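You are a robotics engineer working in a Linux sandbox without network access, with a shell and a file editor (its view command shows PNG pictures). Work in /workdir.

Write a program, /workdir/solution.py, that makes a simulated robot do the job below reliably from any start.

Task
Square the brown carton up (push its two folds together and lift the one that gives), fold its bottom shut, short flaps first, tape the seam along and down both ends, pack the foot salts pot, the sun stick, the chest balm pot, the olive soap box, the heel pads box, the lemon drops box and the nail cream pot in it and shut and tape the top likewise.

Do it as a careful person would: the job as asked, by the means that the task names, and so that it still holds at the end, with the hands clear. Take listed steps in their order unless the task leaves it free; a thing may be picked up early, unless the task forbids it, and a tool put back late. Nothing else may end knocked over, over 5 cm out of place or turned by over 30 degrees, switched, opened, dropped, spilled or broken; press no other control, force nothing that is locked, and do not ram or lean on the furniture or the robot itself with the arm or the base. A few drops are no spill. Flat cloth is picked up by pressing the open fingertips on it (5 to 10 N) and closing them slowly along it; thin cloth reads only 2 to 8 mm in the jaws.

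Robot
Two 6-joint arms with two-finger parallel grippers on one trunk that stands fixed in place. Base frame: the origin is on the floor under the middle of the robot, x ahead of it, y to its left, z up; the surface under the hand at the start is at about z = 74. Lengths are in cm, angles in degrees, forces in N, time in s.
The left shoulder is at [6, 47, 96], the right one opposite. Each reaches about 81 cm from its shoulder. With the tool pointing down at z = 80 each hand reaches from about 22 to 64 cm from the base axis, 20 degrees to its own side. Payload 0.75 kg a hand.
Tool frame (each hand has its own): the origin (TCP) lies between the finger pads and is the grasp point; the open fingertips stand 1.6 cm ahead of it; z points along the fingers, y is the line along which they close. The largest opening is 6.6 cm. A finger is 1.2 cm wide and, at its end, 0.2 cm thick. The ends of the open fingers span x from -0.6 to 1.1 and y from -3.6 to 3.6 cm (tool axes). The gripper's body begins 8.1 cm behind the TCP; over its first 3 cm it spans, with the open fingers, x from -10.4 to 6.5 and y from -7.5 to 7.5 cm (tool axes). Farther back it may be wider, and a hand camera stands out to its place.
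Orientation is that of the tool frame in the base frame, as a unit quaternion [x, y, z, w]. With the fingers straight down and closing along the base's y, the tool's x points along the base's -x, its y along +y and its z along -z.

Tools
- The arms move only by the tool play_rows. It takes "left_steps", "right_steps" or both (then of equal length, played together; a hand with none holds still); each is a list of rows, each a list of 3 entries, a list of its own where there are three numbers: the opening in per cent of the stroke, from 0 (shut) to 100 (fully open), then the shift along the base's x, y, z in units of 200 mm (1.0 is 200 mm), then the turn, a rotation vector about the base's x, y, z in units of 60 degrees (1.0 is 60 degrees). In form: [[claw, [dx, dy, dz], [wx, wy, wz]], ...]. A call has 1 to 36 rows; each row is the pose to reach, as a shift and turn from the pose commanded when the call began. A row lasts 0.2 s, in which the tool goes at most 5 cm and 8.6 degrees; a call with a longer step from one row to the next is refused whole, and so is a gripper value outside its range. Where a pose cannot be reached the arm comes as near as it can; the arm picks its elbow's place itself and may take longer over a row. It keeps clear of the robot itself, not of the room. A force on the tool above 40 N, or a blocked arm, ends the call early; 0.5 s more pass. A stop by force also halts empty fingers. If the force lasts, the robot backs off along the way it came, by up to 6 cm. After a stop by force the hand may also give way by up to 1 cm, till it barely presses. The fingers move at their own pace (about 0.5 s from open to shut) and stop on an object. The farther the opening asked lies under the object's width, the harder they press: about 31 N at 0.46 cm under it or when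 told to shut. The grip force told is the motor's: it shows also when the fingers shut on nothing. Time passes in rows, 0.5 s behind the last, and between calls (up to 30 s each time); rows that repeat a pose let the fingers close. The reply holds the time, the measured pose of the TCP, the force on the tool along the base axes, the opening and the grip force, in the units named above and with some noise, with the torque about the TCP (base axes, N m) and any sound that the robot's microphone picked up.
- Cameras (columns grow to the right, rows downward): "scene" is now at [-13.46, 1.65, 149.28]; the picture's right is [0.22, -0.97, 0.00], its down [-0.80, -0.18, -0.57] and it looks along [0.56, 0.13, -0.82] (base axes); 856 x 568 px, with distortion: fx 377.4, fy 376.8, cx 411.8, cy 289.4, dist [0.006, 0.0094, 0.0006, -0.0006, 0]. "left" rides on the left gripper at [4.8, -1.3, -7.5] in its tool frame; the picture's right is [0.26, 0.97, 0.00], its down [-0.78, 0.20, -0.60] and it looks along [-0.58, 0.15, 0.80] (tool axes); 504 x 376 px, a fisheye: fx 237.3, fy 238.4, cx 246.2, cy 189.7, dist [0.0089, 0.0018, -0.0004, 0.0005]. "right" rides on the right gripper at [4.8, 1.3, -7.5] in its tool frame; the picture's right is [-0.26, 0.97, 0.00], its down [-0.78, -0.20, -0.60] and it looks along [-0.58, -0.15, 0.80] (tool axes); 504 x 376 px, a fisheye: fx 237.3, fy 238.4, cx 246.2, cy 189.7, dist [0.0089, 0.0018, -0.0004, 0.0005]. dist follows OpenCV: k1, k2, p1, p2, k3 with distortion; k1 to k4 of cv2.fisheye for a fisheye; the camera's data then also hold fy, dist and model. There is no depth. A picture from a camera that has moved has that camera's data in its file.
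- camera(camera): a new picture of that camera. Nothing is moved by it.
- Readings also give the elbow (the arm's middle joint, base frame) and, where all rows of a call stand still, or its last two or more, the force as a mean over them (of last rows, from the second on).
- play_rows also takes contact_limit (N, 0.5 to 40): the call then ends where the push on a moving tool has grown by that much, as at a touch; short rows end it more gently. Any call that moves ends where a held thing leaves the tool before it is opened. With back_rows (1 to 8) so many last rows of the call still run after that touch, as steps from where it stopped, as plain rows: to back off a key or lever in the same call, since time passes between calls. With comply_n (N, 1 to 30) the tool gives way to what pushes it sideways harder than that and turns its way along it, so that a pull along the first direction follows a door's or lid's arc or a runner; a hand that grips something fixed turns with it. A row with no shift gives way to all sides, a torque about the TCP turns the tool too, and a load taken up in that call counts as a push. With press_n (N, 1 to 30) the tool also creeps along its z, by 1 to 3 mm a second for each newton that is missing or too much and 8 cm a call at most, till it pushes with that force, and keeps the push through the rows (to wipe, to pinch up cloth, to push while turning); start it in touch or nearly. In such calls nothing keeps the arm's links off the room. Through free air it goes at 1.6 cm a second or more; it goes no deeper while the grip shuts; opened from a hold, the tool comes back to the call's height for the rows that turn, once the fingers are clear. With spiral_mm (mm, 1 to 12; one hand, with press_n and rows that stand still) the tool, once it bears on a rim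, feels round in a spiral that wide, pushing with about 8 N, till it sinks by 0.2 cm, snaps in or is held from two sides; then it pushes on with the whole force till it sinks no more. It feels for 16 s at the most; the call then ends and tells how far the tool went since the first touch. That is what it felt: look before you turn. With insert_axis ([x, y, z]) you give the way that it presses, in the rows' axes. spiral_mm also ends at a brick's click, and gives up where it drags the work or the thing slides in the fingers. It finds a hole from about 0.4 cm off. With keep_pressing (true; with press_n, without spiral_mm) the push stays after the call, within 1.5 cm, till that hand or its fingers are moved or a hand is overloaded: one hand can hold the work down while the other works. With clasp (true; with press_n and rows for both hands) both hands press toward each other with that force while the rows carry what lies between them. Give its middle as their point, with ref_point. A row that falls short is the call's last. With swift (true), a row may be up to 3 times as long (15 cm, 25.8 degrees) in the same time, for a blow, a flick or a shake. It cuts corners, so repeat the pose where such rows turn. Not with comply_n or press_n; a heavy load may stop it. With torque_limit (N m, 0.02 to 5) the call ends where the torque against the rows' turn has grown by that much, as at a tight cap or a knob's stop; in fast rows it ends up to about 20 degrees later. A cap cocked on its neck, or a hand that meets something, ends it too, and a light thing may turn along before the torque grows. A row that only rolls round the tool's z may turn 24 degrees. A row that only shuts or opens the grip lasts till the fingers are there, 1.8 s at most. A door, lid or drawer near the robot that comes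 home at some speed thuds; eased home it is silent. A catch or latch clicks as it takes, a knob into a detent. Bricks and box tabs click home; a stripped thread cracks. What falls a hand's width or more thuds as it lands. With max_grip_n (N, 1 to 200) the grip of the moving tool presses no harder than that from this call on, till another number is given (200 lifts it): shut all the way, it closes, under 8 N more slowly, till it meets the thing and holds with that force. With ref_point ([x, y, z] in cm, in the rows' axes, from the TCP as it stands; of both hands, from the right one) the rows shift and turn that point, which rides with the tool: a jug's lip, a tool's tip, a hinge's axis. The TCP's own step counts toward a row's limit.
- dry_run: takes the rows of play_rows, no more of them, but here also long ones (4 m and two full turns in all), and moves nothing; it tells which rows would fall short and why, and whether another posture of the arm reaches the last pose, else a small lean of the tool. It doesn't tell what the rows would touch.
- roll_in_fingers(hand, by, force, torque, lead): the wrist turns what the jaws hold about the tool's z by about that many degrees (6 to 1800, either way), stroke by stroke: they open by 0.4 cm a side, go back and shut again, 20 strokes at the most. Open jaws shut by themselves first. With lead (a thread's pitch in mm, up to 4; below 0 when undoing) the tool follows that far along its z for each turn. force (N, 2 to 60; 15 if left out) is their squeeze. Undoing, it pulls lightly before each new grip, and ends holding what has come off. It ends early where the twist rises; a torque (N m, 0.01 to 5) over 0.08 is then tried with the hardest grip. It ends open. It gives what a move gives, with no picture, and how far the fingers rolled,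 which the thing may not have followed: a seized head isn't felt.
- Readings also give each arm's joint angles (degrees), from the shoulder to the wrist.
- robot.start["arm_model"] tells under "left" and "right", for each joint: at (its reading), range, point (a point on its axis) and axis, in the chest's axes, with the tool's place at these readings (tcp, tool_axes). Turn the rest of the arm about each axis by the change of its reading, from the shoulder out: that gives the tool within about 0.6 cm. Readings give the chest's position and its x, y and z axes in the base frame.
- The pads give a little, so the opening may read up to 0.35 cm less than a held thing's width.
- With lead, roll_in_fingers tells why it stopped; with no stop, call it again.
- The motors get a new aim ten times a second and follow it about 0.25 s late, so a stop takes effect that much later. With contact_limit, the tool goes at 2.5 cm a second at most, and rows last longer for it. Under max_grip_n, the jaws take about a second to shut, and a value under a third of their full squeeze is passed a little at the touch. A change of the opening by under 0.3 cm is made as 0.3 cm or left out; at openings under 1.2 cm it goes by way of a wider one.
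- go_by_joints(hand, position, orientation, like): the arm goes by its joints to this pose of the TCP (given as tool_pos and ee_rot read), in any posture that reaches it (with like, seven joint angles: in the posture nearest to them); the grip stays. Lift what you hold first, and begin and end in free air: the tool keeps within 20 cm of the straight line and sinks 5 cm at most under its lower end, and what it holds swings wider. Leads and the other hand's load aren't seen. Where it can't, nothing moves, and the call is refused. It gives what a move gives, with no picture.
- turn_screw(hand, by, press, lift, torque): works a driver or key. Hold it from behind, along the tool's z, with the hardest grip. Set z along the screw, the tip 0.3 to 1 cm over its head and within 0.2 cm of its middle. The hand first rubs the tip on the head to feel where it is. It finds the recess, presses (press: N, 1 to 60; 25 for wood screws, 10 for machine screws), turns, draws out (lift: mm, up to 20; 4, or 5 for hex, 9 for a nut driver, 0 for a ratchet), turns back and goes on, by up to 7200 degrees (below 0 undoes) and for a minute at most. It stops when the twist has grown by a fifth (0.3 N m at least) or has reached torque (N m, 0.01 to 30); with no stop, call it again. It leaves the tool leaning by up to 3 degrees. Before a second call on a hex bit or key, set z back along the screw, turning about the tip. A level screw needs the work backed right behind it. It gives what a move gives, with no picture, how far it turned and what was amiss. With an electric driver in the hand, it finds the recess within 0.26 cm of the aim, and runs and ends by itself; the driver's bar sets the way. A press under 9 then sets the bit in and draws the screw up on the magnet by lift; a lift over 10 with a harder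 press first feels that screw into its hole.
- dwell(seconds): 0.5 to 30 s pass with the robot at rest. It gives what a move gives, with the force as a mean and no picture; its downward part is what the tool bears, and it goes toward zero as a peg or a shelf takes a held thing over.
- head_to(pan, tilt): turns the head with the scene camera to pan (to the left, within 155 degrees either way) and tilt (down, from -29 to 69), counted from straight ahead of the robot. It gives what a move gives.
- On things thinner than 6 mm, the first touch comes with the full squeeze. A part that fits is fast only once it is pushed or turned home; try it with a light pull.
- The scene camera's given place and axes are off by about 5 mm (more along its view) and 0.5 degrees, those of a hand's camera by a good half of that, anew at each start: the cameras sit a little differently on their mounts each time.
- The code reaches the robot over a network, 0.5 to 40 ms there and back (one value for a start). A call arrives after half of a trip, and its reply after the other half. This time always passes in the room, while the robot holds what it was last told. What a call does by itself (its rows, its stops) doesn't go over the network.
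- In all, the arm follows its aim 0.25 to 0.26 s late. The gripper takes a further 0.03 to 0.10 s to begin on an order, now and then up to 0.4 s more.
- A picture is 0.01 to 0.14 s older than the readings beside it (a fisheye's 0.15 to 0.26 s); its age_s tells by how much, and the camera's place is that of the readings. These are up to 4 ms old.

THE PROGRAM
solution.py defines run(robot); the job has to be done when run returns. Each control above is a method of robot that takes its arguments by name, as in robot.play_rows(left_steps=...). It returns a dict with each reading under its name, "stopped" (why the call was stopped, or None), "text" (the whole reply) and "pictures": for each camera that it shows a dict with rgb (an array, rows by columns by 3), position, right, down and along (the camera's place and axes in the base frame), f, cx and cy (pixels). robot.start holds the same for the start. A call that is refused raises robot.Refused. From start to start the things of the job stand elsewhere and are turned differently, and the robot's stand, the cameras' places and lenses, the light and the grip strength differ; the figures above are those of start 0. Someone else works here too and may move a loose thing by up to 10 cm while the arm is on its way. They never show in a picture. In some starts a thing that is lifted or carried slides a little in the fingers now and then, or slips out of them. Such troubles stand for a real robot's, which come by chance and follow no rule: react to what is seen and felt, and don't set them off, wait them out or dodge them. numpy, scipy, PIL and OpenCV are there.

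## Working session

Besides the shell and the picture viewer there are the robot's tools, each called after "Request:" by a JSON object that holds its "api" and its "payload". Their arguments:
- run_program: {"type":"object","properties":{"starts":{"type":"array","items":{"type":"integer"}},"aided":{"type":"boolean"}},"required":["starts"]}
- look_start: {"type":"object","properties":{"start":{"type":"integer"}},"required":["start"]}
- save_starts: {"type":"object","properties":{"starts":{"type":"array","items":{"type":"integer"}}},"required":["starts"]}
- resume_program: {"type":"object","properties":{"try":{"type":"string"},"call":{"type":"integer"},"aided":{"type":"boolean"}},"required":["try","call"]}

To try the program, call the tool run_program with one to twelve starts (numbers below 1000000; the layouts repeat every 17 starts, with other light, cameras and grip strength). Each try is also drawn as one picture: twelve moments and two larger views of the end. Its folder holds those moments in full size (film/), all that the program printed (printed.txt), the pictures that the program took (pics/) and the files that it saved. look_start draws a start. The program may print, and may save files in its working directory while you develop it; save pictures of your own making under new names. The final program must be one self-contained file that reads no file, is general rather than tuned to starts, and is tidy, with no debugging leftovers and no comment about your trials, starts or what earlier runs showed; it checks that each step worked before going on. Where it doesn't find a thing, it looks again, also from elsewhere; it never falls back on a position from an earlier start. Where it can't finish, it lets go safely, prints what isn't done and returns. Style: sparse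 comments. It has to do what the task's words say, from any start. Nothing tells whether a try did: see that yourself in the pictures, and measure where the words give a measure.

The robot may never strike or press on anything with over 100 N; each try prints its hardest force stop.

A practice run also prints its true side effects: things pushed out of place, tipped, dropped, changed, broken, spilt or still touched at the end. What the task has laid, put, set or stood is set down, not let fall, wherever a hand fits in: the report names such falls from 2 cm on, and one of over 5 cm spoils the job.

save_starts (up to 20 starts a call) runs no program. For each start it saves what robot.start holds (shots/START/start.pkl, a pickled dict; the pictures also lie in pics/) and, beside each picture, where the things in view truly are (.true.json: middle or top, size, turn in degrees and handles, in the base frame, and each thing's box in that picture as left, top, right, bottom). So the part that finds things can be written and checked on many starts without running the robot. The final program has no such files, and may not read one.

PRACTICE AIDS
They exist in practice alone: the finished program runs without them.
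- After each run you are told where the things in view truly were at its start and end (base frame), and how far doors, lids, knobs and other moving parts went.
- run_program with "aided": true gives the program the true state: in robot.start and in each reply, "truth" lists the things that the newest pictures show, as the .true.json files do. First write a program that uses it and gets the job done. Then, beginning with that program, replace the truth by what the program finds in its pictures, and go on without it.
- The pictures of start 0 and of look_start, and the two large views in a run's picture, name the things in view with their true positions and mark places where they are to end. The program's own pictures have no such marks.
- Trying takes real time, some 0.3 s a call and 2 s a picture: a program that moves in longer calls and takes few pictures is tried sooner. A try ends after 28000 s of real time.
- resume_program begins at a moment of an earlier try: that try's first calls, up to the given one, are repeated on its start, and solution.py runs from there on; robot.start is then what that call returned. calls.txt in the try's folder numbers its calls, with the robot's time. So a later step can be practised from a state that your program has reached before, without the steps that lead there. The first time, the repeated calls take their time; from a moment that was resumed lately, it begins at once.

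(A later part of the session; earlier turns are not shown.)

View /workdir/runs/141_start54/film.png

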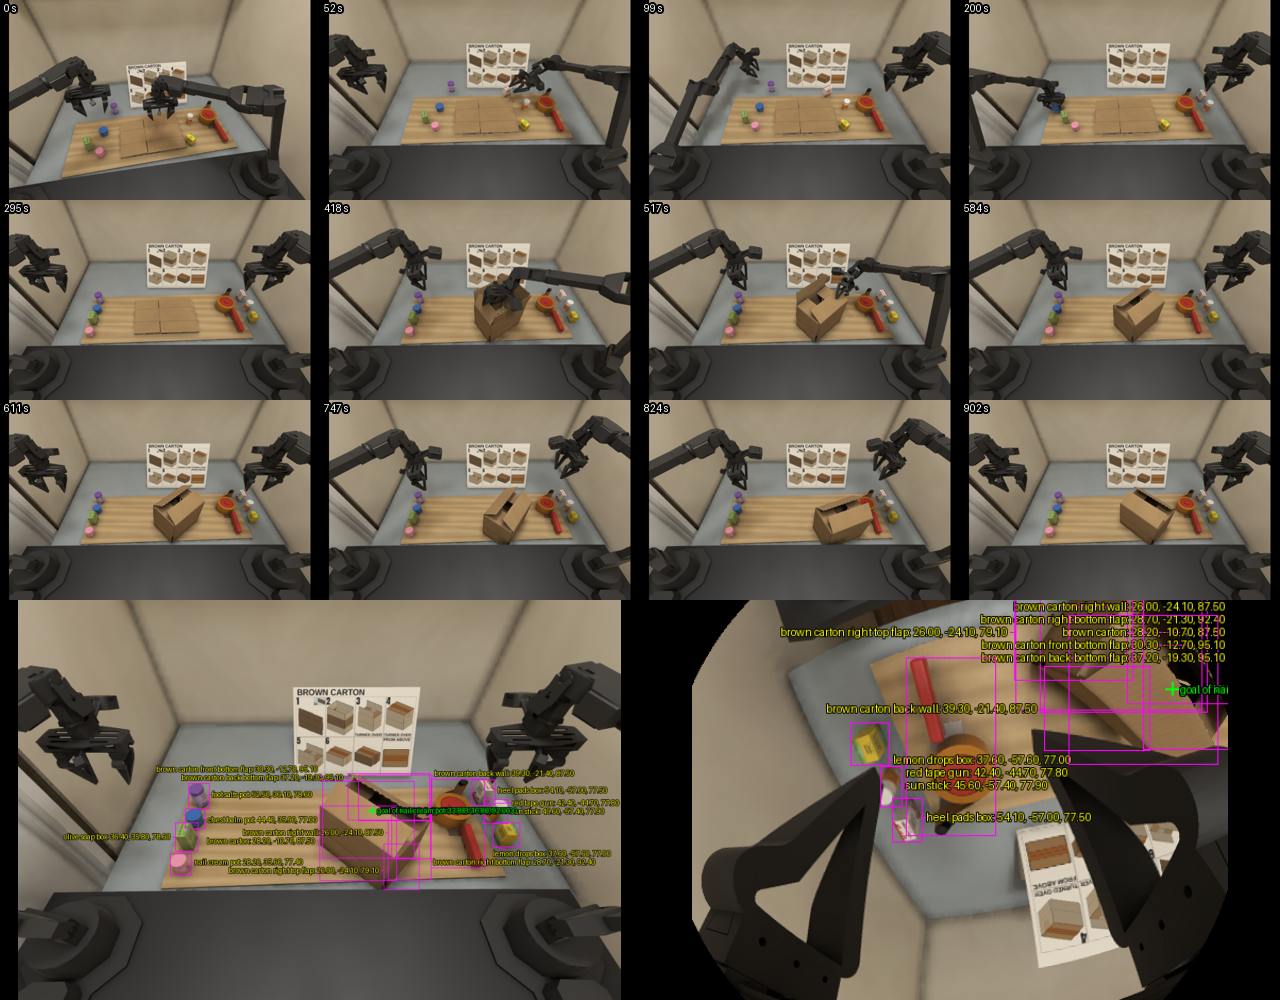

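View /workdir/runs/141_start55/film.png

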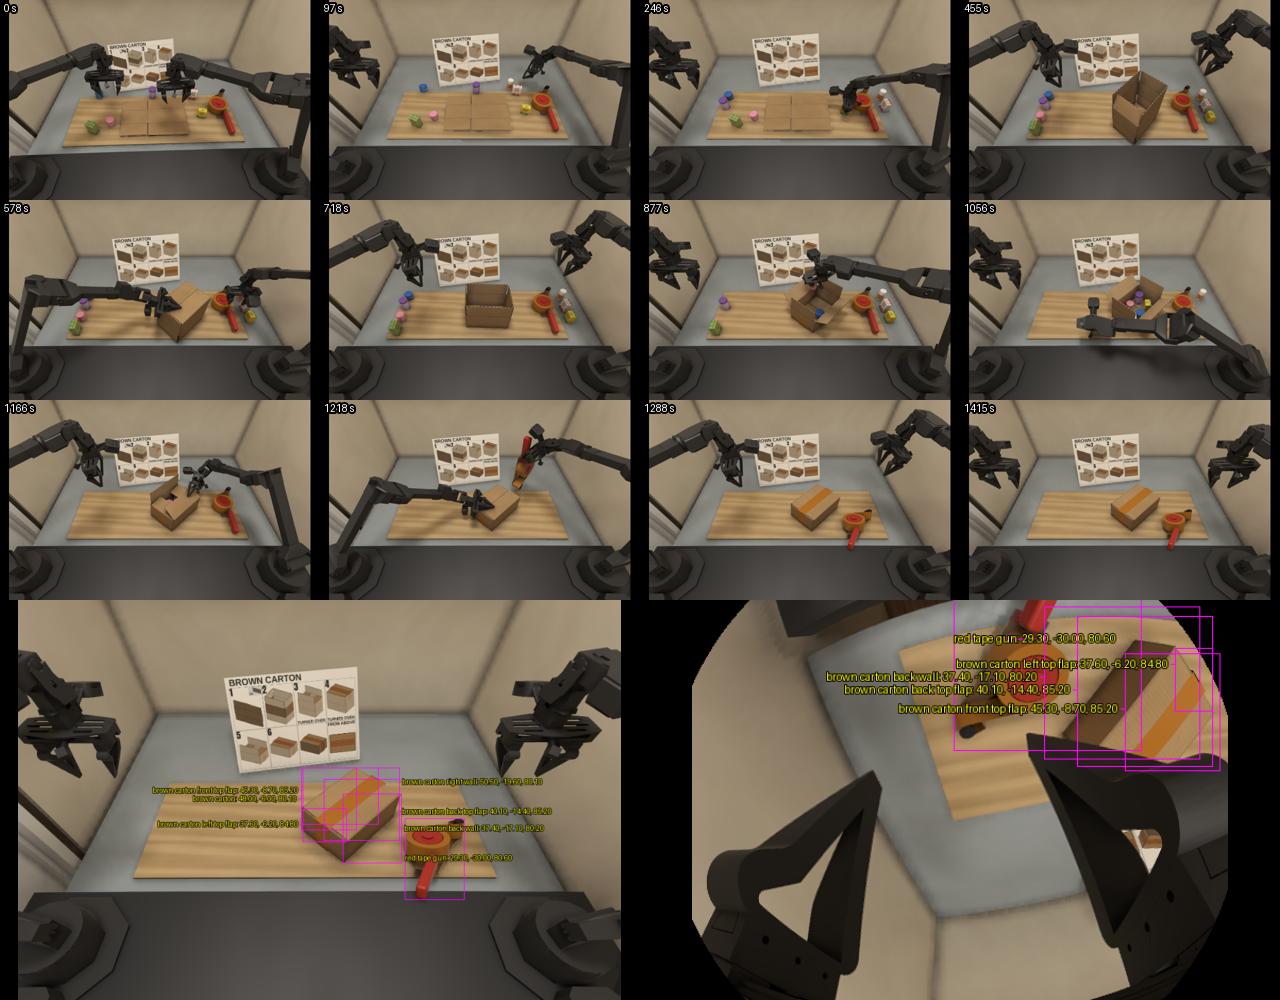

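```bash
cd /workdir && cp solution.py old/solution_141.py && cp -r src old/src_141 && cat src/j_tape.py
```

```text
# ---------------------------------------------------------------- the tape gun

ROLLER, HANDLE, NOSE, BALANCE = vec(13.75, -5, 77.8), vec(-4.3, -1.85, 77.8), vec(15.5, -5, BOARD), vec(3.2, -1, 77.6)
DROOP, DANGLING, GUN_WEIGHT = 40, 25.2, 4.2
GUN_BALLS = vec(*((3.75 + 3 * cos(a), .95 + 3 * sin(a), 77.8, 2.9) for a in range(0, 360, 45)), (13.75, -5, 77.8, 2.6),
                (11, -1, 77.8, 2.8), *((x, -1.85, 77.8, 2) for x in (-14, -11, -8)))
HANGING_EDGES = joined(
    ring(3.75, .95, 80.2, 5.3, 14, STEP), ring(3.75, .95, 80.2, 3.6, 12, EITHER), ring(14, -5, 80.3, 1.4, 6, STEP),
    edges([((-15, -2.8, 76.4), (-3, -2.8, 76.4), STEP, 6), ((-15, -1, 79.1), (-9, -1, 79.1), STEP, 3),
           ((-15.4, -1, 76.6), (-15.4, -1, 79), STEP, 1)]))

# The roller's place along the seam and its height, the gun's lean, and the push along and down.
# On the left wall, a lean under 45 degrees brings the blade to the tape.
BESIDE = (-18, 1, 8)
TO_THE_WALL = ((-14.5, -4.2, 15), (-12.5, -4.2, 15, 4), (-11.8, -4.2, 15, 9), (-11.8, -3, 15, 9))
UP_THE_WALL = ((-11.8, 0, 15, 9), (-12.5, 1, 15, 3))
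ONTO_THE_TOP = ((-12.3, 3, 15), (-9.5, 3.2, 25), (-9.5, 1.8, 30, 0, 8), (-8.5, 1.8, 30, 3, 8), (-3, 1.8, 30, 3, 8))
ALONG_THE_TOP = ((7, 1.7, 36, 3, 8), (12.6, 1.5, 48, 3, 8))
ROUND_THE_EDGE = ((13.5, 2.6, 54), (15, 1.5, 66), (14.6, -1.6, 68))
DOWN_THE_WALL = ((13.5, -1.1, 68), (12.2, -.9, 68, -9), (12.2, -2.4, 68, -9, 3))
CUT, TAIL = ((12.2, 0, 68, -9), (12.2, 0, 38, -8), (14, 0, 38)), 2.2
AWAY = ((18, -2, 35), (17, 7, 25))

# How far above the raising way the gun comes down again, so that its nose doesn't meet the board steeply.
LANDING = 3, 3, 3, 2, 1.3, 1

# Steps for over_flaps that make room for the roller.
BESIDE_THE_SEAM = (HOLDING, (-1, 2.5, 2.8), (5.5, 0, 2.8), (5.5, 0, .9), (5.5, 0, .9, 20))


def gun_hold(droop):
    """The tool's pose as seen from the roller, when the gun droops so far in the jaws."""
    return Pose(HANDLE - ROLLER, ry(-droop) @ rz(180) @ DOWN, 0)


def raising_way(gun, roll, aside):
    """Lifts the handle while the nose rests: first the gun swivels in the jaws, then the hand tips along."""
    handle, way = on_gun(gun, HANDLE), []
    for t in np.linspace(0, 1, 6):
        G = gun.R @ rz(-25 * t) @ ry(DROOP * t / .6)
        way.append(Pose(vec(*handle[:2] + (0, aside * t), BOARD + G[2] @ (HANDLE - NOSE)),
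                        G @ rx(roll * (1 - t)) @ gun_hold(min(DROOP * t / .6, DROOP)).R, 0))
    return way + [shifted(way[-1], vec(0, aside / 3.5, 5))]


def on_edge(gun):
    return abs(gun.R[2, 2]) < .7


def handle_pinches(gun):
    """Poses that pinch the handle, each with the tool's axes that bring the jaws level."""
    closings = [gun.R[:, 2], -gun.R[:, 2]] if on_edge(gun) else [gun.R[:, 1]]
    for lean, tilt, skew, closing in itertools.product((0, 25, -25), (0, 20, -20, 40, -40, 55, -55), (0, 12, -12), closings):
        R = rz(skew) @ frame(-Z, closing)
        yield Pose(gun.p, R @ rx(lean) @ ry(tilt), 0), R @ ry(tilt)


def toppling_ways(gun):
    """Ways to tip a gun over that stands on edge, hub up if there is room."""
    for roll, (pinch, R) in itertools.product((60, 40, -60, -40), handle_pinches(gun)):
        tip, height = turn(roll * unit(np.cross(gun.R[:, 2], Z))), pinch.p[2] - BOARD
        tipped = Pose(pinch.p + height * tip[:, 2] + (5 - height) * Z, tip @ R, 0)
        yield *pinch_way(pinch, 5.6), pinch, tipped, pinch_way(tipped, STROKE)[0]


def hoisting_ways(gun, home):
    """Ways to hoist a gun till it dangles nose down in the jaws, lay it down with its nose ahead and slide it home."""
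    def arc(lying, ahead, reach, angle):
        return vec(*(lying.p + (ahead - reach * cos(angle)) * lying.R[:, 0])[:2], BOARD + DANGLING * sin(angle))

    laying = [Pose(arc(home, DANGLING, DANGLING + 4, a), home.R @ ry(-min(a, 45)) @ DOWN, 0) for a in (78, 68, 58, 45, 30, 10)]
    laying += pinch_way(Pose(home.p, home.R @ DOWN), 0, .8)
    for (pinch, R), z, ahead, about in itertools.product(handle_pinches(gun), (109, 121, 104), (DANGLING, 12, 0), (0, 180)):
        rising = [Pose(arc(gun, ahead, ahead, a), R, 0) for a in (30, 60, 90)]
        top = Pose(vec(*rising[-1].p[:2], z), R, 0)
        over = Pose(vec(*laying[0].p[:2], z), home.R @ ry(-10) @ DOWN, 0)
        half = between(top, over, .5)
        yield (*pinch_way(pinch, 5), pinch, *rising, top, half._replace(R=rz(about) @ half.R), over, *laying,
               pinch_way(laying[-1], STROKE)[0])


def dangling(tool):
    G = frame(-Z, tool.R[:, 1]) @ ry(-90)
    return carried(GUN_BALLS, Pose(tool.p - G @ GRIP, G))


def find_hold(view, tool, hold):
    """How the gun hangs in the jaws, if it is near this hold."""
    def changed(x):
        R = turn((0, x[3], x[4]))
        return hold._replace(p=hold.p - x[:3], R=R @ hold.R)

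    def model(x):
        held = changed(x)
        points = (HANGING_EDGES.points - ROLLER - held.p) @ held.R @ tool.R.T + tool.p
        return [sketch(view, HANGING_EDGES._replace(points=points))]

    x, score = best_search(model, [(.8, 0, 0, droop, 0) for droop in (0, -8, 8)], (1, .2, .5, 4, 1.5), 12)
    return changed(x) if score.sum() > 7 else None


class Taper(Folder):
    def rolling(self, y, z, lean, along=0, down=0):
        lean = min(lean, self.steepest)
        G, hold = rx(-lean) @ rz(180) @ ry(90), self.gun_hold
        push = (vec(0, along, -down), -hold.p @ hold.R) if along or down else None
        return self.carton.at(Pose(vec(max(0, lean - 38) / 75, y, z) + G @ hold.p, G @ hold.R, 0, push))

    def roller(self):
        """Where the roller is on the carton."""
        tool, hold = self.right.pose, self.gun_hold
        return (tool.p - tool.R @ hold.R.T @ hold.p - self.carton.top) @ self.carton.R

    def see_gun(self, expected):
        self.note_gun(find_gun([self.body.look(), self.body.look(self.right)], expected))
        return self.gun

    def with_gun(self, way, **how):
        """Moves the hand that holds the tape gun."""
        body, arm = self.body, self.right
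        done = body.move(arm, way, **how)
        if not done:
            body.grip(arm, 0)
        if arm.opening < 1.5:
            arm.empty()
            self.note_gun(None)
            raise Failed('the tape gun slipped')
        if not done:
            raise Failed('the tape gun was stopped')

    def roll(self, steps, speed=.8):
        """Returns the sounds that it made."""
        self.body.sounds = []
        self.with_gun([self.rolling(*step) for step in steps], speed=speed, spin=5, hold=1)
        heard = list(self.body.sounds)  #D gunlog(self, steps[-1])
        return heard

    def seam_in_reach(self):
        """Also settles how far the gun leans at the left wall, where the arm's reach ends."""
        steps = BESIDE, *TO_THE_WALL, *ONTO_THE_TOP, *ALONG_THE_TOP, *ROUND_THE_EDGE, *DOWN_THE_WALL, *AWAY
        blocks = self.body.obstacles('carton', *GUN_PARTS)
        for self.steepest in (68, 64, 60, 56):
            if self.leeway(self.right, [self.rolling(*step) for step in steps], blocks, 0) > 1:
                return True
        return False

    def gun_way(self):
        hold, blocks = gun_hold(DROOP), self.body.obstacles(*GUN_PARTS)[2:]
        hanging = carried(GUN_BALLS, Pose(-HANDLE @ hold.R, hold.R.T))
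        ways = [raising_way(self.gun, -roll, aside) + [self.rolling(*BESIDE)] for aside in (7, 5, 3) for roll in range(11)]
        return self.roomiest(self.right, [pinch_way(way[0], STROKE, 9) + way for way in ways], .8, GUN_PARTS,
                             lambda way: min(gap(carried(hanging, pose), blocks) for pose in filled(way[4:])) - .4)

    def retrieving_way(self):
        """The hand and the gun may brush the carton, which gives way."""
        carton, touched = self.body.things['carton'], (*GUN_PARTS, 'carton')
        blocks = [*self.body.obstacles(*touched)[2:], carton._replace(half=carton.half - (2, 2, 0))]
        parts = list(gun_blocks(self.gun).values())[1:]

        def spare(way):
            hands = np.vstack([hand_balls(pose, way[1].grip) for pose in filled(way)])
            return min(gap(hand_balls(way[1], way[1].grip), parts), gap_between(hands, self.left.balls(self.left.q)),
                       gap(np.vstack([hands, *map(dangling, filled(way[5:10]))]), blocks))

        gun = shifted(self.gun, max(0, self.floor(self.gun.p) + 2.4 - self.gun.p[2]) * Z)
        ways = toppling_ways(gun) if on_edge(gun) else hoisting_ways(gun, self.gun_home)
        return self.roomiest(self.right, ways, .7, touched, spare)

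    def grasp_gun(self, plan):
        """Looks the gun over and shuts the hand on it; returns the way that the plan then gives."""
        body, arm = self.body, self.right
        for _ in range(4):
            self.approach(right=plan())
            was = self.gun
            if not self.see_gun(was):
                raise Failed('the tape gun is not where it was')
            if math.dist(was.p, self.gun.p) < 1:
                break
        way = plan()
        if steps_between(arm.aim, way[0], 3, 20) > 1:
            self.approach(right=way)
        if body.move(arm, way[:2], speed=1.2, options=FIRM):
            body.move(arm, way[2])
        if not 1.7 < arm.opening < 2.9 + on_edge(self.gun):
            body.move(arm, way[1::-1], speed=1.5)
            raise Failed('the hand missed the tape gun')
        return way

    def leave_gun(self, back):
        body, arm = self.body, self.right
        arm.empty()
        body.grip(arm, STROKE)
        body.move(arm, back, speed=2)
        self.see_gun(None if on_edge(self.gun) else self.gun_home)

    def retrieve_gun(self):
        """Takes a gun that has fallen back to its place; one that stands on edge is only tipped over."""
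        arm = self.right
        way = self.grasp_gun(self.retrieving_way)[3:]  #D print('way', *[fm(p.p) for p in way[:7]], fm(turn_of(way[0].R @ DOWN.T)))
        arm.span, arm.holds = arm.opening, vec((0, 0, 0, 3))
        if not on_edge(self.gun):
            self.with_gun(way[:6], speed=1.2, spin=5, options={'max_grip_n': 20})
            way = way[5:]
        self.with_gun(way[:-1], speed=1, spin=4, hold=1, options=FIRM)
        self.leave_gun(way[-1])

    def stow_gun(self):
        for tries_left in (3, 2, 1, 0):
            if not self.gun:
                self.seek_gun()
            if astray(self.gun, self.gun_home) < .8:
                return
            if tries_left:
                self.retrieve_gun()
        raise Failed('the tape gun does not lie in its place')

    def take_gun(self):
        arm, self.gun_hold = self.right, gun_hold(DROOP)
        try:
            self.gun_way()
        except Failed:
            self.retrieve_gun()
            self.stow_gun()
        way = self.grasp_gun(self.gun_way)
        arm.load = GUN_WEIGHT / 2, np.zeros(3)
        self.with_gun(way[3:6], speed=1.2, options={'max_grip_n': 10}, hold=1)
        self.with_gun(way[5], options=FIRM, hold=2)
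        self.with_gun(way[6:8], speed=1.2, spin=5)
        arm.load = GUN_WEIGHT, (BALANCE - HANDLE) @ self.gun_hold.R
        self.with_gun(way[8:], speed=2, spin=6)

    def put_gun_back(self):
        body, arm = self.body, self.right
        roller = self.roller()
        if abs(roller[0]) < 6 and roller[1] > -17:
            side = np.sign(roller[1]) * 2.5 * (roller[2] < 1)
            self.roll([(roller[1] + side, roller[2] + .5, 25), (roller[1] + side, 7, 25), (-18, 7, 10), BESIDE], 2.5)
        hold = find_hold(body.look(), arm.pose, self.gun_hold) or self.gun_hold
        self.gun_hold = gun_hold(DROOP)  #D print('hold', hold.p - gun_hold(DROOP).p, turn_of(hold.R @ gun_hold(DROOP).R.T))
        self.gun = shifted(self.gun_home, (hold.p - self.gun_hold.p) * X)
        way = self.gun_way()
        self.with_gun(way[:7:-1], speed=2.5, spin=6)
        body.settle(arm)
        arm.load = GUN_WEIGHT / 2, np.zeros(3)
        body.move(arm, [shifted(pose, up * Z) for pose, up in zip(way[7:1:-1], LANDING)], speed=1.2, spin=5)  #D gunlog(self, 'landed')
        self.leave_gun(way[0])

    def lay_strip(self):
        """One strip up the right wall, along the seam and down the left wall; says whether it ran unbroken."""
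        body, arm = self.body, self.right
        if not (pushing(self.left.aim) or self.press_shut()):
            raise Failed('the flaps are not held down')
        body.settle(arm)
        hold = find_hold(body.look(), arm.pose, self.gun_hold)
        if hold is None:
            raise Failed('the tape gun is not to be seen in the hand')
        self.gun_hold = hold  #D print('hold', hold.p - gun_hold(DROOP).p, turn_of(hold.R @ gun_hold(DROOP).R.T))
        if not self.seam_in_reach():
            raise Failed('the seam is out of reach')
        #D print('steepest', self.steepest)
        self.roll(TO_THE_WALL[:1], 2)
        body.settle(arm)
        self.roll(TO_THE_WALL[1:])
        heard = [self.roll(UP_THE_WALL), self.roll(ONTO_THE_TOP)]
        if 'rip' not in heard[1] or not self.hold_down(*BESIDE_THE_SEAM):
            return False
        heard.append(self.roll(ALONG_THE_TOP))
        self.roll(ROUND_THE_EDGE)
        trailing = np.clip(self.roller()[2] - ROUND_THE_EDGE[-1][1], -1, 1.5)
        heard.append(self.roll([(y, z - trailing, *rest) for y, z, *rest in DOWN_THE_WALL])[:1])
        for down in (5, 7):
            if self.roller()[2] > -TAIL:
                self.roll([(12.2, -2.6 - trailing, 68, -9, down)])
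        depth = min(self.roller()[2], -TAIL)
        for more in (0, 8):
            if 'snap' in self.roll([(y, depth, lean - more * (lean < 45), *push) for y, _, lean, *push in CUT]):
                break
        self.roll(AWAY, 2)
        return all('rip' in sounds and 'snap' not in sounds for sounds in heard)

    def tape_seen(self):
        """At which places of the strip there is tape to be seen."""
        views, carton = [self.look()], self.carton
        for arm in (self.left, self.right):
            outward = arm.sign * carton.R[:, 1]
            views.append(self.peek(arm, carton.top + LONG * outward, distance=12, side=unit(outward + Z)))
        return np.any([carton.taped(view) for view in views], 0)

    def seal(self):
        """Folds the upper end shut and tapes it."""
        for tries_left in range(5, -1, -1):
            if self.carton.shut:
                taped = self.tape_seen()  #D print(self.strips, taped * 1)
                if taped.all() and (any(self.strips) or len(self.strips) > 1):
                    break
                if not taped[2:-2].any():
                    self.reopened()
            if not tries_left:
                raise Failed('the seam does not get taped')
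            self.stow_gun()
            if self.carton.shut:
                self.put_in_place()
                self.approach(left=[self.carton.at(over_flaps(*step)) for step in ((0, 3, 8), HOLDING)])
                self.press_shut()
            else:
                self.make_ready_to_fold()
                if not self.fold_flaps():
                    self.reopened()
                    continue
            views = self.see_carton(self.right)
            if self.carton.gapes(views) or not self.seam_in_reach():
                self.reopened()
                continue
            self.take_gun()  #D gunlog(self, 'ready')
            self.strips.append(self.lay_strip())
            self.put_gun_back()
            self.lift_off()
            self.see_carton()
```

```bash
cd /workdir && cat cd.py; cat cn.py; cat pm.py; cat ls2.py; ls runs/141_start54; head -5 runs/141_start54/calls.txt | cut -c1-400; ls runs/141_start54/pics | tr '\n' ' '
```

```text
# cd.py run start from to: call durations
import sys,glob,re
d=f'runs/{sys.argv[1]}_start{sys.argv[2]}'
P=sorted((int(re.search(r'/(\d+)_',f[len(d):])[1]),f.split('/')[-1][:-4]) for f in glob.glob(d+'/pics/*.png'))[3:]
C=[l.split() for l in open(d+'/calls.txt')]; cams=[c for c in C if c[3]=='camera']
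name={c[0]:p for c,p in zip(cams,P)}; a,b=map(int,sys.argv[3:5]); out=[]
for i in range(a-1,min(b,len(C))):
    c=C[i]; dt=float(c[1])-float(C[i-1][1])
    out.append(f"[{c[0]}={name[c[0]][1][:5]}]" if c[0] in name else ('J' if c[3][0]=='g' else '')+f'{dt:.1f}')
print(' '.join(out))
# cn.py run start picA picB: the calls between two pictures
import sys,glob,re
d=f'runs/{sys.argv[1]}_start{sys.argv[2]}'
P=sorted((int(re.search(r'/(\d+)_',f[len(d):])[1]),f.split('/')[-1][:-4]) for f in glob.glob(d+'/pics/*.png'))[3:]
C=[l.split() for l in open(d+'/calls.txt')]; cams=[c for c in C if c[3]=='camera']
assert len(cams)==len(P),(len(cams),len(P))
name={c[0]:p for c,p in zip(cams,P)}; n={p[0]:int(c[0]) for c,p in zip(cams,P)}
a,b=n[int(sys.argv[3])],n[int(sys.argv[4])]
print(' '.join(f"{c[0]}:{c[1]}:{name[c[0]][1] if c[0] in name else c[3][:4]}" for c in C[a-1:b]))
# pm.py run start n1 n2 ...: montage of a run's own pictures (pics/)
from PIL import Image, ImageDraw
import sys,glob
d=glob.glob(f'runs/{sys.argv[1]}_start{sys.argv[2]}')[0]; ims=[]
for n in sys.argv[3:]:
    f=glob.glob(f'{d}/pics/{n.zfill(3)}_*.png')[0]; im=Image.open(f).convert('RGB')
    if 'scene' in f: im=im.crop((280,120,700,433))
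    im=im.resize((504,376)); ImageDraw.Draw(im).text((4,4),f.split('/')[-1],fill='yellow'); ims.append(im)
c=min(3,len(ims)); M=Image.new('RGB',(504*c,376*((len(ims)+c-1)//c)))
for i,im in enumerate(ims): M.paste(im,(504*(i%c),376*(i//c)))
M.save('v/a.png')
# ls2.py run start n: montage of the last n pictures
import sys,glob,os
d=glob.glob(f'runs/{sys.argv[1]}_start{sys.argv[2]}')[0]
F=sorted(glob.glob(d+'/pics/*.png'),key=lambda f:int(f.split('/')[-1].split('_')[0]))[-int(sys.argv[3]):]
os.system(f'python pm.py {sys.argv[1]} {sys.argv[2]} '+' '.join(f.split('/')[-1].split('_')[0] for f in F))
calls.txt
film
film.png
pics
printed.txt
solution.py
1 1.1 s head_to
2 3.1 s play_rows
3 3.9 s go_by_joints
4 4.6 s play_rows
5 7.0 s play_rows
000_left.json 000_left.png 000_right.json 000_right.png 000_scene.json 000_scene.png 009_scene.json 009_scene.png 012_left.json 012_left.png 016_left.json 016_left.png 019_left.json 019_left.png 023_left.json 023_left.png 026_left.json 026_left.png 030_left.json 030_left.png 034_left.json 034_left.png 040_right.json 040_right.png 044_right.json 044_right.png 047_right.json 047_right.png 051_right.json 051_right.png 054_right.json 054_right.png 058_right.json 058_right.png 062_right.json 062_right.png 071_scene.json 071_scene.png 072_scene.json 072_scene.png 076_left.json 076_left.png 080_left.json 080_left.png 089_left.json 089_left.png 101_right.json 101_right.png 104_right.json 104_right.png 111_right.json 111_right.png 121_right.json 121_right.png 125_right.json 125_right.png 134_right.json 134_right.png 146_left.json 146_left.png 150_left.json 150_left.png 157_left.json 157_left.png 166_left.json 166_left.png 171_left.json 171_left.png 179_left.json 179_left.png 190_right.json 190_right.png 194_right.json 194_right.png 201_right.json 201_right.png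 212_left.json 212_left.png 216_left.json 216_left.png 224_left.json 224_left.png 232_scene.json 232_scene.png 233_scene.json 233_scene.png 240_scene.json 240_scene.png 254_scene.json 254_scene.png 255_left.json 255_left.png 256_right.json 256_right.png 274_scene.json 274_scene.png 275_left.json 275_left.png 276_right.json 276_right.png 291_scene.json 291_scene.png 292_left.json 292_left.png 293_right.json 293_right.png 311_scene.json 311_scene.png 312_left.json 312_left.png 313_right.json 313_right.png 330_scene.json 330_scene.png 331_left.json 331_left.png 332_right.json 332_right.png 344_scene.json 344_scene.png 345_left.json 345_left.png 346_right.json 346_right.png 363_scene.json 363_scene.png 364_left.json 364_left.png 371_scene.json 371_scene.png 372_left.json 372_left.png 380_scene.json 380_scene.png 381_right.json 381_right.png 385_scene.json 385_scene.png 386_right.json 386_right.png 406_scene.json 406_scene.png 407_left.json 407_left.png 408_right.json 408_right.png 409_scene.json 409_scene.png 412_left.json 412_left.png 415_right.json 415_right.png 420_scene.json 420_scene.png 421_left.json 421_left.png 422_right.json 422_right.png 427_scene.json 427_scene.png 441_scene.json 441_scene.png 442_left.json 442_left.png 443_right.json 443_right.png 457_scene.json 457_scene.png 458_left.json 458_left.png 459_right.json 459_right.png 472_scene.json 472_scene.png 473_left.json 473_left.png 474_right.json 474_right.png 491_scene.json 491_scene.png 492_left.json 492_left.png 493_right.json 493_right.png 506_scene.json 506_scene.png 507_left.json 507_left.png 508_right.json 508_right.png 522_scene.json 522_scene.png 523_left.json 523_left.png 524_right.json 524_right.png 538_scene.json 538_scene.png 539_left.json 539_left.png 540_right.json 540_right.png 541_scene.json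 541_scene.png 542_left.json 542_left.png 543_right.json 543_right.png 556_scene.json 556_scene.png 557_left.json 557_left.png 558_right.json 558_right.png 574_scene.json 574_scene.png 575_left.json 575_left.png 576_right.json 576_right.png 589_scene.json 589_scene.png 590_left.json 590_left.png 591_right.json 591_right.png 592_scene.json 592_scene.png 593_left.json 593_left.png 594_right.json 594_right.png 
```

```bash
cd /workdir && cat src/c_arm.py
```

```text
# ---------------------------------------------------------------- arms

LOW = vec(-175, -104, 14, -175, -105, -175)
HIGH = vec(175, 70, 178, 175, 126, 175)
FRICTION = vec(.13, .66, .38, .15, .18, .2)
STIFFNESS = np.radians(vec(80, 220, 220, 55, 125, 9))
STROKE = 6.59
SPEED, SPIN = 3.5, 7.5
STRAIGHT_WRIST = 9
PICTURE_AGE = .3


def forward(side, q):
    """Tool position, tool axes and the six joints' axes and places."""
    k = -SIDE[side]
    R0 = rz(k * q[0])
    R1 = R0 @ ry(q[1])
    R2 = R1 @ ry(q[2])
    R3 = R2 @ rz(k * q[3])
    R5 = R3 @ ry(q[4]) @ rz(k * q[5])
    shoulder = vec(6, -47 * k, 96)
    elbow = shoulder + R1 @ (5.955, 0, 30)
    wrist = elbow + 30 * R2[:, 2]
    axes = np.array([k * Z, R0[:, 1], R0[:, 1], k * R2[:, 2], R3[:, 1], k * R5[:, 2]])
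    return wrist + 20 * R5[:, 2], R5, axes, np.array([shoulder, shoulder, elbow, wrist, wrist, wrist])


def inverse(side, p, R):
    """The joint angles that reach a pose, with the wrist bent either way."""
    w = p - 20 * R[:, 2] - vec(6, 47 * SIDE[side], 96)
    upper, fore = 30.585, 30.0
    c = (w @ w - upper ** 2 - fore ** 2) / (2 * upper * fore)
    if c > 1:
        return []
    bend = math.degrees(math.acos(max(-1, c)))
    q0 = atan(w[1], w[0])
    q1 = atan(math.hypot(w[0], w[1]), w[2]) - atan(fore * sin(bend), upper + fore * cos(bend)) - 11.22
    q2 = bend + 11.22
    M = (rz(q0) @ ry(q1 + q2)).T @ R
    q3, q4, q5 = atan(M[1, 2], M[0, 2]), atan(math.hypot(M[0, 2], M[1, 2]), M[2, 2]), atan(M[2, 1], -M[2, 0])
    k = -SIDE[side]
    return [vec(k * q0, q1, q2, k * q3 + flip, sign * q4, k * q5 + flip) for sign, flip in ((1, 0), (-1, 180))]


def room(q):
    return min((q - LOW).min(), (HIGH - q).min())


def between(a, b, t):
    push = None
    if a.push is not None or b.push is not None:
        f0, f1 = (np.zeros(3) if e.push is None else e.push[0] for e in (a, b))
        push = f0 + (f1 - f0) * t, (b.push or a.push)[1]
    return Pose(a.p + (b.p - a.p) * t, turn(turn_of(b.R @ a.R.T) * t) @ a.R, b.grip, push)


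def pushing(pose):
    return 0 if pose.push is None else np.linalg.norm(pose.push[0])


def steps_between(a, b, speed=SPEED, spin=SPIN):
    return max(1, math.ceil(max(np.linalg.norm(b.p - a.p) / speed, np.linalg.norm(turn_of(b.R @ a.R.T)) / spin) - 1e-6))


def filled(way):
    return [between(a, b, t) for a, b in zip(way, way[1:]) for t in np.linspace(0, 1, steps_between(a, b) + 1)[1:]]


class Arm:
    """One arm. Poses are true ones; commands lead them by the sag, friction and push that the soft joints need."""

    def __init__(self, side, reading):
        self.side, self.sign = side, SIDE[side]
        self.offset, self.mount, self.bias = np.zeros((3, 6))
        self.empty()
        self.read(reading)
        self.grip = self.opening
        self.restart()

    def empty(self):
        self.load, self.span, self.holds = None, 0, np.zeros((0, 4))

    def read(self, reading):
        self.joints = np.delete(vec(*reading[self.side + '_joint angles']), 2)
        self.opening = reading[self.side + '_opening']

    def restart(self):
        self.sent = Pose(*forward(self.side, self.joints - self.sag(self.joints))[:2])
        self.q, self.aim, self.slip, self.adrift = self.joints, self.pose, np.zeros(6), True

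    def pose_at(self, q):
        return Pose(*forward(self.side, q + self.offset)[:2])

    @property
    def pose(self):
        return self.pose_at(self.joints)

    @property
    def tip(self):
        return self.pose.p + TIP * self.pose.R[:, 2]

    def postures(self, pose, least=0):
        return [q for q in (wrap(q - self.offset) for q in inverse(self.side, pose.p, pose.R)) if room(q) > least]

    def posture(self, pose, near, least=0):
        return min(self.postures(pose, least), key=lambda q: np.abs(q - near).max(), default=None)

    def follow(self, q, way):
        """The postures along poses that come after q, and how far they stay from the joints' ends and from a flip."""
        postures, least = [q], room(q)
        for pose in filled([self.pose_at(q), *way]):
            following = self.posture(pose, q, -180)
            if following is None or following[4] * q[4] < 0:
                return postures, -99
            least, q = min(least, room(following), 45 - np.abs(following - q).max()), following
            postures.append(q)
        return postures, least

    def balls(self, q, grip=None):
        p, R, _, places = forward(self.side, q + self.offset)
        forearm = np.column_stack([places[2] + np.outer(np.arange(7) / 7, places[3] - places[2]), [5.3] + [3.8] * 6])
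        pose = Pose(p, R)
        return np.vstack([hand_balls(pose, max(self.span, self.grip if grip is None else grip)), forearm, carried(self.holds, pose)])

    def eye(self, view, joints, errors=None):
        """Where the hand's camera truly was for a view."""
        offset, mount = (self.offset, self.mount) if errors is None else (errors[:6], errors[6:])
        (p0, R0), (p, R) = forward(self.side, joints)[:2], forward(self.side, joints + offset)[:2]
        return p + R @ (R0.T @ (view.p - p0) + mount[:3]), R @ turn(mount[3:]) @ R0.T @ view.R

    def give(self, q, force, point):
        """How far the joints yield to a force on a point of the tool."""
        p, R, axes, places = forward(self.side, q + self.offset)
        return np.cross(axes, p + R @ point - places) @ force / 100 / STIFFNESS

    def sag(self, q):
        sag = self.bias + vec(0, .026 * (q[1] - 8), .25, 0, 0, 0)
        return sag if self.load is None else sag + self.give(q, -self.load[0] * Z, self.load[1])

    def command(self, pose):
        q = self.posture(pose, self.q, -3)
        self.slip = np.clip(self.slip + (q - self.q) / .25, -1, 1)
        self.q, self.aim = q, pose
        if pose.grip is not None:
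            self.grip = pose.grip
        lead = FRICTION * self.slip - self.sag(q)
        if pose.push is not None:
            lead += self.give(q, *pose.push)
        return Pose(*forward(self.side, q + lead)[:2], self.grip)

    def learn(self):
        """In free air: takes the error that is left into the bias, and returns it in cm."""
        error = self.joints - self.q
        if np.abs(error).max() < 6:
            self.bias = self.bias + error
            self.slip = np.where(np.abs(error) > .15, -np.sign(error), self.slip)
        return np.linalg.norm(self.pose.p - self.aim.p)


class Body:
    def __init__(self, robot):
        self.robot = robot
        self.arms = {side: Arm(side, robot.start) for side in SIDE}
        self.left, self.right = self.arms['left'], self.arms['right']
        self.head = np.zeros(6)
        self.furniture = furniture(0)
        self.things, self.wood = {}, {}
        self.sounds = []

    def other(self, arm):
        return self.right if arm is self.left else self.left

    def obstacles(self, *but):
        return self.furniture + [block for name, block in self.things.items() if name not in but]

    def take(self, reply):
        for arm in self.arms.values():
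            arm.read(reply)
            if reply['stopped']:
                arm.restart()
        self.sounds += str(reply.get('heard') or '').replace(',', ' ').split()
        return not reply['stopped']

    def go(self, speed=SPEED, spin=SPIN, hold=0, options=None, **ways):
        """Moves straight through poses, given for left, right or both. Ways of equal length keep step."""
        ways = {s: [self.arms[s].aim] + ([w] if isinstance(w, Pose) else list(w)) for s, w in ways.items()}
        counts = {s: [max(steps_between(a, b, speed, spin), math.ceil((pushing(b) - pushing(a)) / 3))
                      for a, b in zip(w, w[1:])] for s, w in ways.items()}
        if len({len(w) for w in ways.values()}) == 1:
            counts = dict.fromkeys(ways, np.max(list(counts.values()), 0))
        poses = {s: [between(a, b, (i + 1) / n) if i + 1 < n else b for a, b, n in zip(w, w[1:], counts[s]) for i in range(n)]
                 for s, w in ways.items()}
        for s, way in poses.items():
            for pose in way:
                if not self.arms[s].postures(pose, -3):
                    raise Failed(f'the {s} arm does not reach {pose.p.round()}')
        last = {s: self.arms[s].sent for s in ways}
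        rows = []
        for i in range(max(map(len, poses.values())) + hold):
            now = {s: self.arms[s].command(w[min(i, len(w) - 1)]) for s, w in poses.items()}
            n = max(steps_between(last[s], now[s], 4.9, 8.4) for s in now)
            rows += [{s: between(last[s], now[s], (j + 1) / n) for s in now} for j in range(n)]
            last = now
        return all(self.play(rows[i:i + 36], options or {}) for i in range(0, len(rows), 36))

    def move(self, arm, way, **how):
        return self.go(**{arm.side: way}, **how)

    def grip(self, arm, opening, options=None):
        """Moves the fingers only, and waits till they are there."""
        arm.grip, arm.aim = opening, arm.aim._replace(grip=opening)
        self.play([{arm.side: arm.sent._replace(grip=opening)}] * 2, options or {})

    def play(self, rows, options):
        steps = {}
        for side in rows[0]:
            sent = self.arms[side].sent
            steps[side + '_steps'] = [[float(np.clip(100 * r[side].grip / STROKE, 0, 100)),
                                       ((r[side].p - sent.p) / 20).tolist(),
                                       (turn_of(r[side].R @ sent.R.T) / 60).tolist()] for r in rows]
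        try:
            reply = self.robot.play_rows(**steps, **options)
        except self.robot.Refused as refusal:
            for side in rows[0]:
                self.arms[side].restart()
            raise Failed(f'a move was refused ({refusal})') from refusal
        if not self.take(reply):
            return False
        short = [int(row) for key in reply if 'out of reach' in key for row in re.findall(r'\d+', str(reply[key]))[:1]]
        for side, row in rows[min(short, default=len(rows)) - 1].items():
            if short:
                self.arms[side].restart()
            self.arms[side].sent = row
        return not short

    def settle(self, *arms, within=.2):
        for _ in range(2):
            off = [arm for arm in arms if arm.learn() > within]
            if not off:
                break
            self.go(**{arm.side: arm.aim for arm in off})

    def hop(self, arm, q):
        """A short move by the joints: it crosses the straight wrist, and makes the commanded pose known again."""
        p, R = forward(arm.side, q)[:2]
        try:
            done = self.take(self.robot.go_by_joints(hand=arm.side, position=p.tolist(), like=np.insert(q, 2, 0).tolist(),
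                                                     orientation=Rotation.from_matrix(R).as_quat().tolist()))
        except self.robot.Refused:
            return False
        if done:
            arm.sent, arm.q, arm.aim, arm.bias, arm.adrift = Pose(p, R), q, arm.pose_at(q), np.zeros(6), False
        return done

    def fit_postures(self, arm, pose, ahead):
        """The postures at a pose that suit the poses ahead, the best first."""
        walls, options = self.furniture[-4:], []
        for q in arm.postures(pose):
            postures, least = arm.follow(q, ahead)
            if least > 0 and min(gap(arm.balls(posture), walls) for posture in postures[::2]) > .5:
                options.append((np.abs(q - arm.q).max() / 40 + 2 * (q[4] * arm.q[4] < 0) - min(least, 15), q))
        return [q for _, q in sorted(options, key=lambda option: option[0])]

    def stops_to(self, arm, goal, grip, wary):
        blocks, other = self.obstacles(), self.other(arm).balls(self.other(arm).q)

        def clearance(q):
            balls = arm.balls(q, grip)
            return min(gap(balls, blocks), gap_between(balls, other) - 1)

        ends = [(q, clearance(q) - .3) for q in (arm.q, goal)]

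        def free(q):
            most, pace = (10, 3) if wary and abs(q[4]) < STRAIGHT_WRIST else (3, 15 if wary else 40)
            need = min(most, *(least + np.abs(q - end).max() / pace for end, least in ends))
            return room(q) > min(2, room(arm.q), room(goal)) - .1 and clearance(q) > need

        def rising(q):
            raised = [arm.posture(shifted(arm.pose_at(q), up * Z), q) for up in (8, 16)]
            return [via for via in raised if via is not None] + [vec(q0, -20, 80, *q[3:]) for q0 in (q[0], 15)]

        return route(free, arm.q, goal, rising(arm.q) + rising(goal)[::-1])

    def travel(self, arm, pose, ahead=()):
        """Goes to a pose round everything that is known."""
        grip = arm.grip if pose.grip is None else pose.grip
        for wary, goal in itertools.product((True, False), self.fit_postures(arm, pose, ahead)):
            if np.abs(goal - arm.q).max() < .5 and grip == arm.grip:
                return
            stops = self.stops_to(arm, goal, grip, wary)
            if stops:
                break
        else:
            raise Failed(f'the {arm.side} arm finds no way to {pose.p.round()}')
        way = [a + (b - a) * t for a, b in zip([arm.q] + stops, stops)
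               for t in np.linspace(0, 1, math.ceil(np.abs(b - a).max() / 1.5) + 1)[1:]] or [goal]
        if np.abs(goal - arm.q).max() > 30:
            arm.bias = np.zeros(6)
        if not self.along(arm, way, grip):
            raise Failed(f'the {arm.side} arm was stopped on its way')
        if arm.adrift:
            self.hop(arm, goal)
        self.move(arm, pose)

    def along(self, arm, way, grip):
        poses, last = [], arm.q
        for q, following in zip(way, way[1:] + [None]):
            if following is not None and abs(q[4]) < STRAIGHT_WRIST:
                continue
            pose = arm.pose_at(q)._replace(grip=grip)
            if q[4] * last[4] < 0 or np.abs(q - last).max() > 14:
                if (poses and not self.move(arm, poses)) or not self.hop(arm, q):
                    return False
                poses, last = [], q
            elif following is None or abs(following[4]) < STRAIGHT_WRIST or np.abs(following - last).max() > 12 or \
                    steps_between(arm.pose_at(last), arm.pose_at(following), 4.4, 8) > 1:
                poses, last = poses + [pose], q
        return not poses or self.move(arm, poses, speed=4.5, spin=8.1)

    def look(self, arm=None):
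        camera = arm.side if arm else 'scene'
        time.sleep(PICTURE_AGE)
        view = View(self.robot.camera(camera=camera)['pictures'][camera], self.wood.get(camera))
        view.p, view.R = arm.eye(view, arm.joints) if arm else view.nudged(self.head)
        return view
```

```bash
cd /workdir && python cn.py 141 54 372 427; echo; python cd.py 141 54 340 420; python pm.py 141 54 385 386 406 409 420 427 441 457 472
```

```text
335:536.4:372_left 336:537.9:play 337:541.6:play 338:542.7:play 339:543.9:play 340:545.2:play 341:547.6:play 342:548.3:play 343:548.6:380_scene 344:549.0:381_right 345:553.0:play 346:553.7:play 347:554.5:play 348:554.8:385_scene 349:555.2:386_right 350:558.4:play 351:559.5:play 352:562.1:play 353:563.1:play 354:564.2:play 355:565.4:play 356:569.5:play 357:570.3:go_b 358:571.0:play 359:572.3:play 360:573.4:play 361:578.8:play 362:579.6:go_b 363:580.3:play 364:583.4:play 365:584.1:play 366:587.2:play 367:588.0:play 368:588.3:406_scene 369:588.7:407_left 370:589.0:408_right 371:590.0:409_scene 372:592.0:play 373:592.7:play 374:593.0:412_left 375:594.8:play 376:595.5:play 377:595.9:415_right 378:597.8:play 379:598.6:play 380:600.3:play 381:601.1:play 382:601.4:420_scene 383:601.8:421_left 384:602.1:422_right 385:606.2:play 386:607.0:play 387:610.1:play 388:610.9:play 389:611.2:427_scene

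1.3 2.4 0.7 [343=380_s] [344=381_r] 4.0 0.7 0.8 [348=385_s] [349=386_r] 3.2 1.1 2.6 1.0 1.1 1.2 4.1 J0.8 0.7 1.3 1.1 5.4 J0.8 0.7 3.1 0.7 3.1 0.8 [368=406_s] [369=407_l] [370=408_r] [371=409_s] 2.0 0.7 [374=412_l] 1.8 0.7 [377=415_r] 1.9 0.8 1.7 0.8 [382=420_s] [383=421_l] [384=422_r] 4.1 0.8 3.1 0.8 [389=427_s] 4.5 0.7 3.6 0.8 0.7 0.7 1.5 5.9 3.2 2.1 0.8 1.7 0.7 [403=441_s] [404=442_l] [405=443_r] 3.7 0.7 1.6 0.8 0.7 0.7 1.4 5.9 3.2 2.3 0.8 1.5 0.8 [419=457_s] [420=458_l]
```

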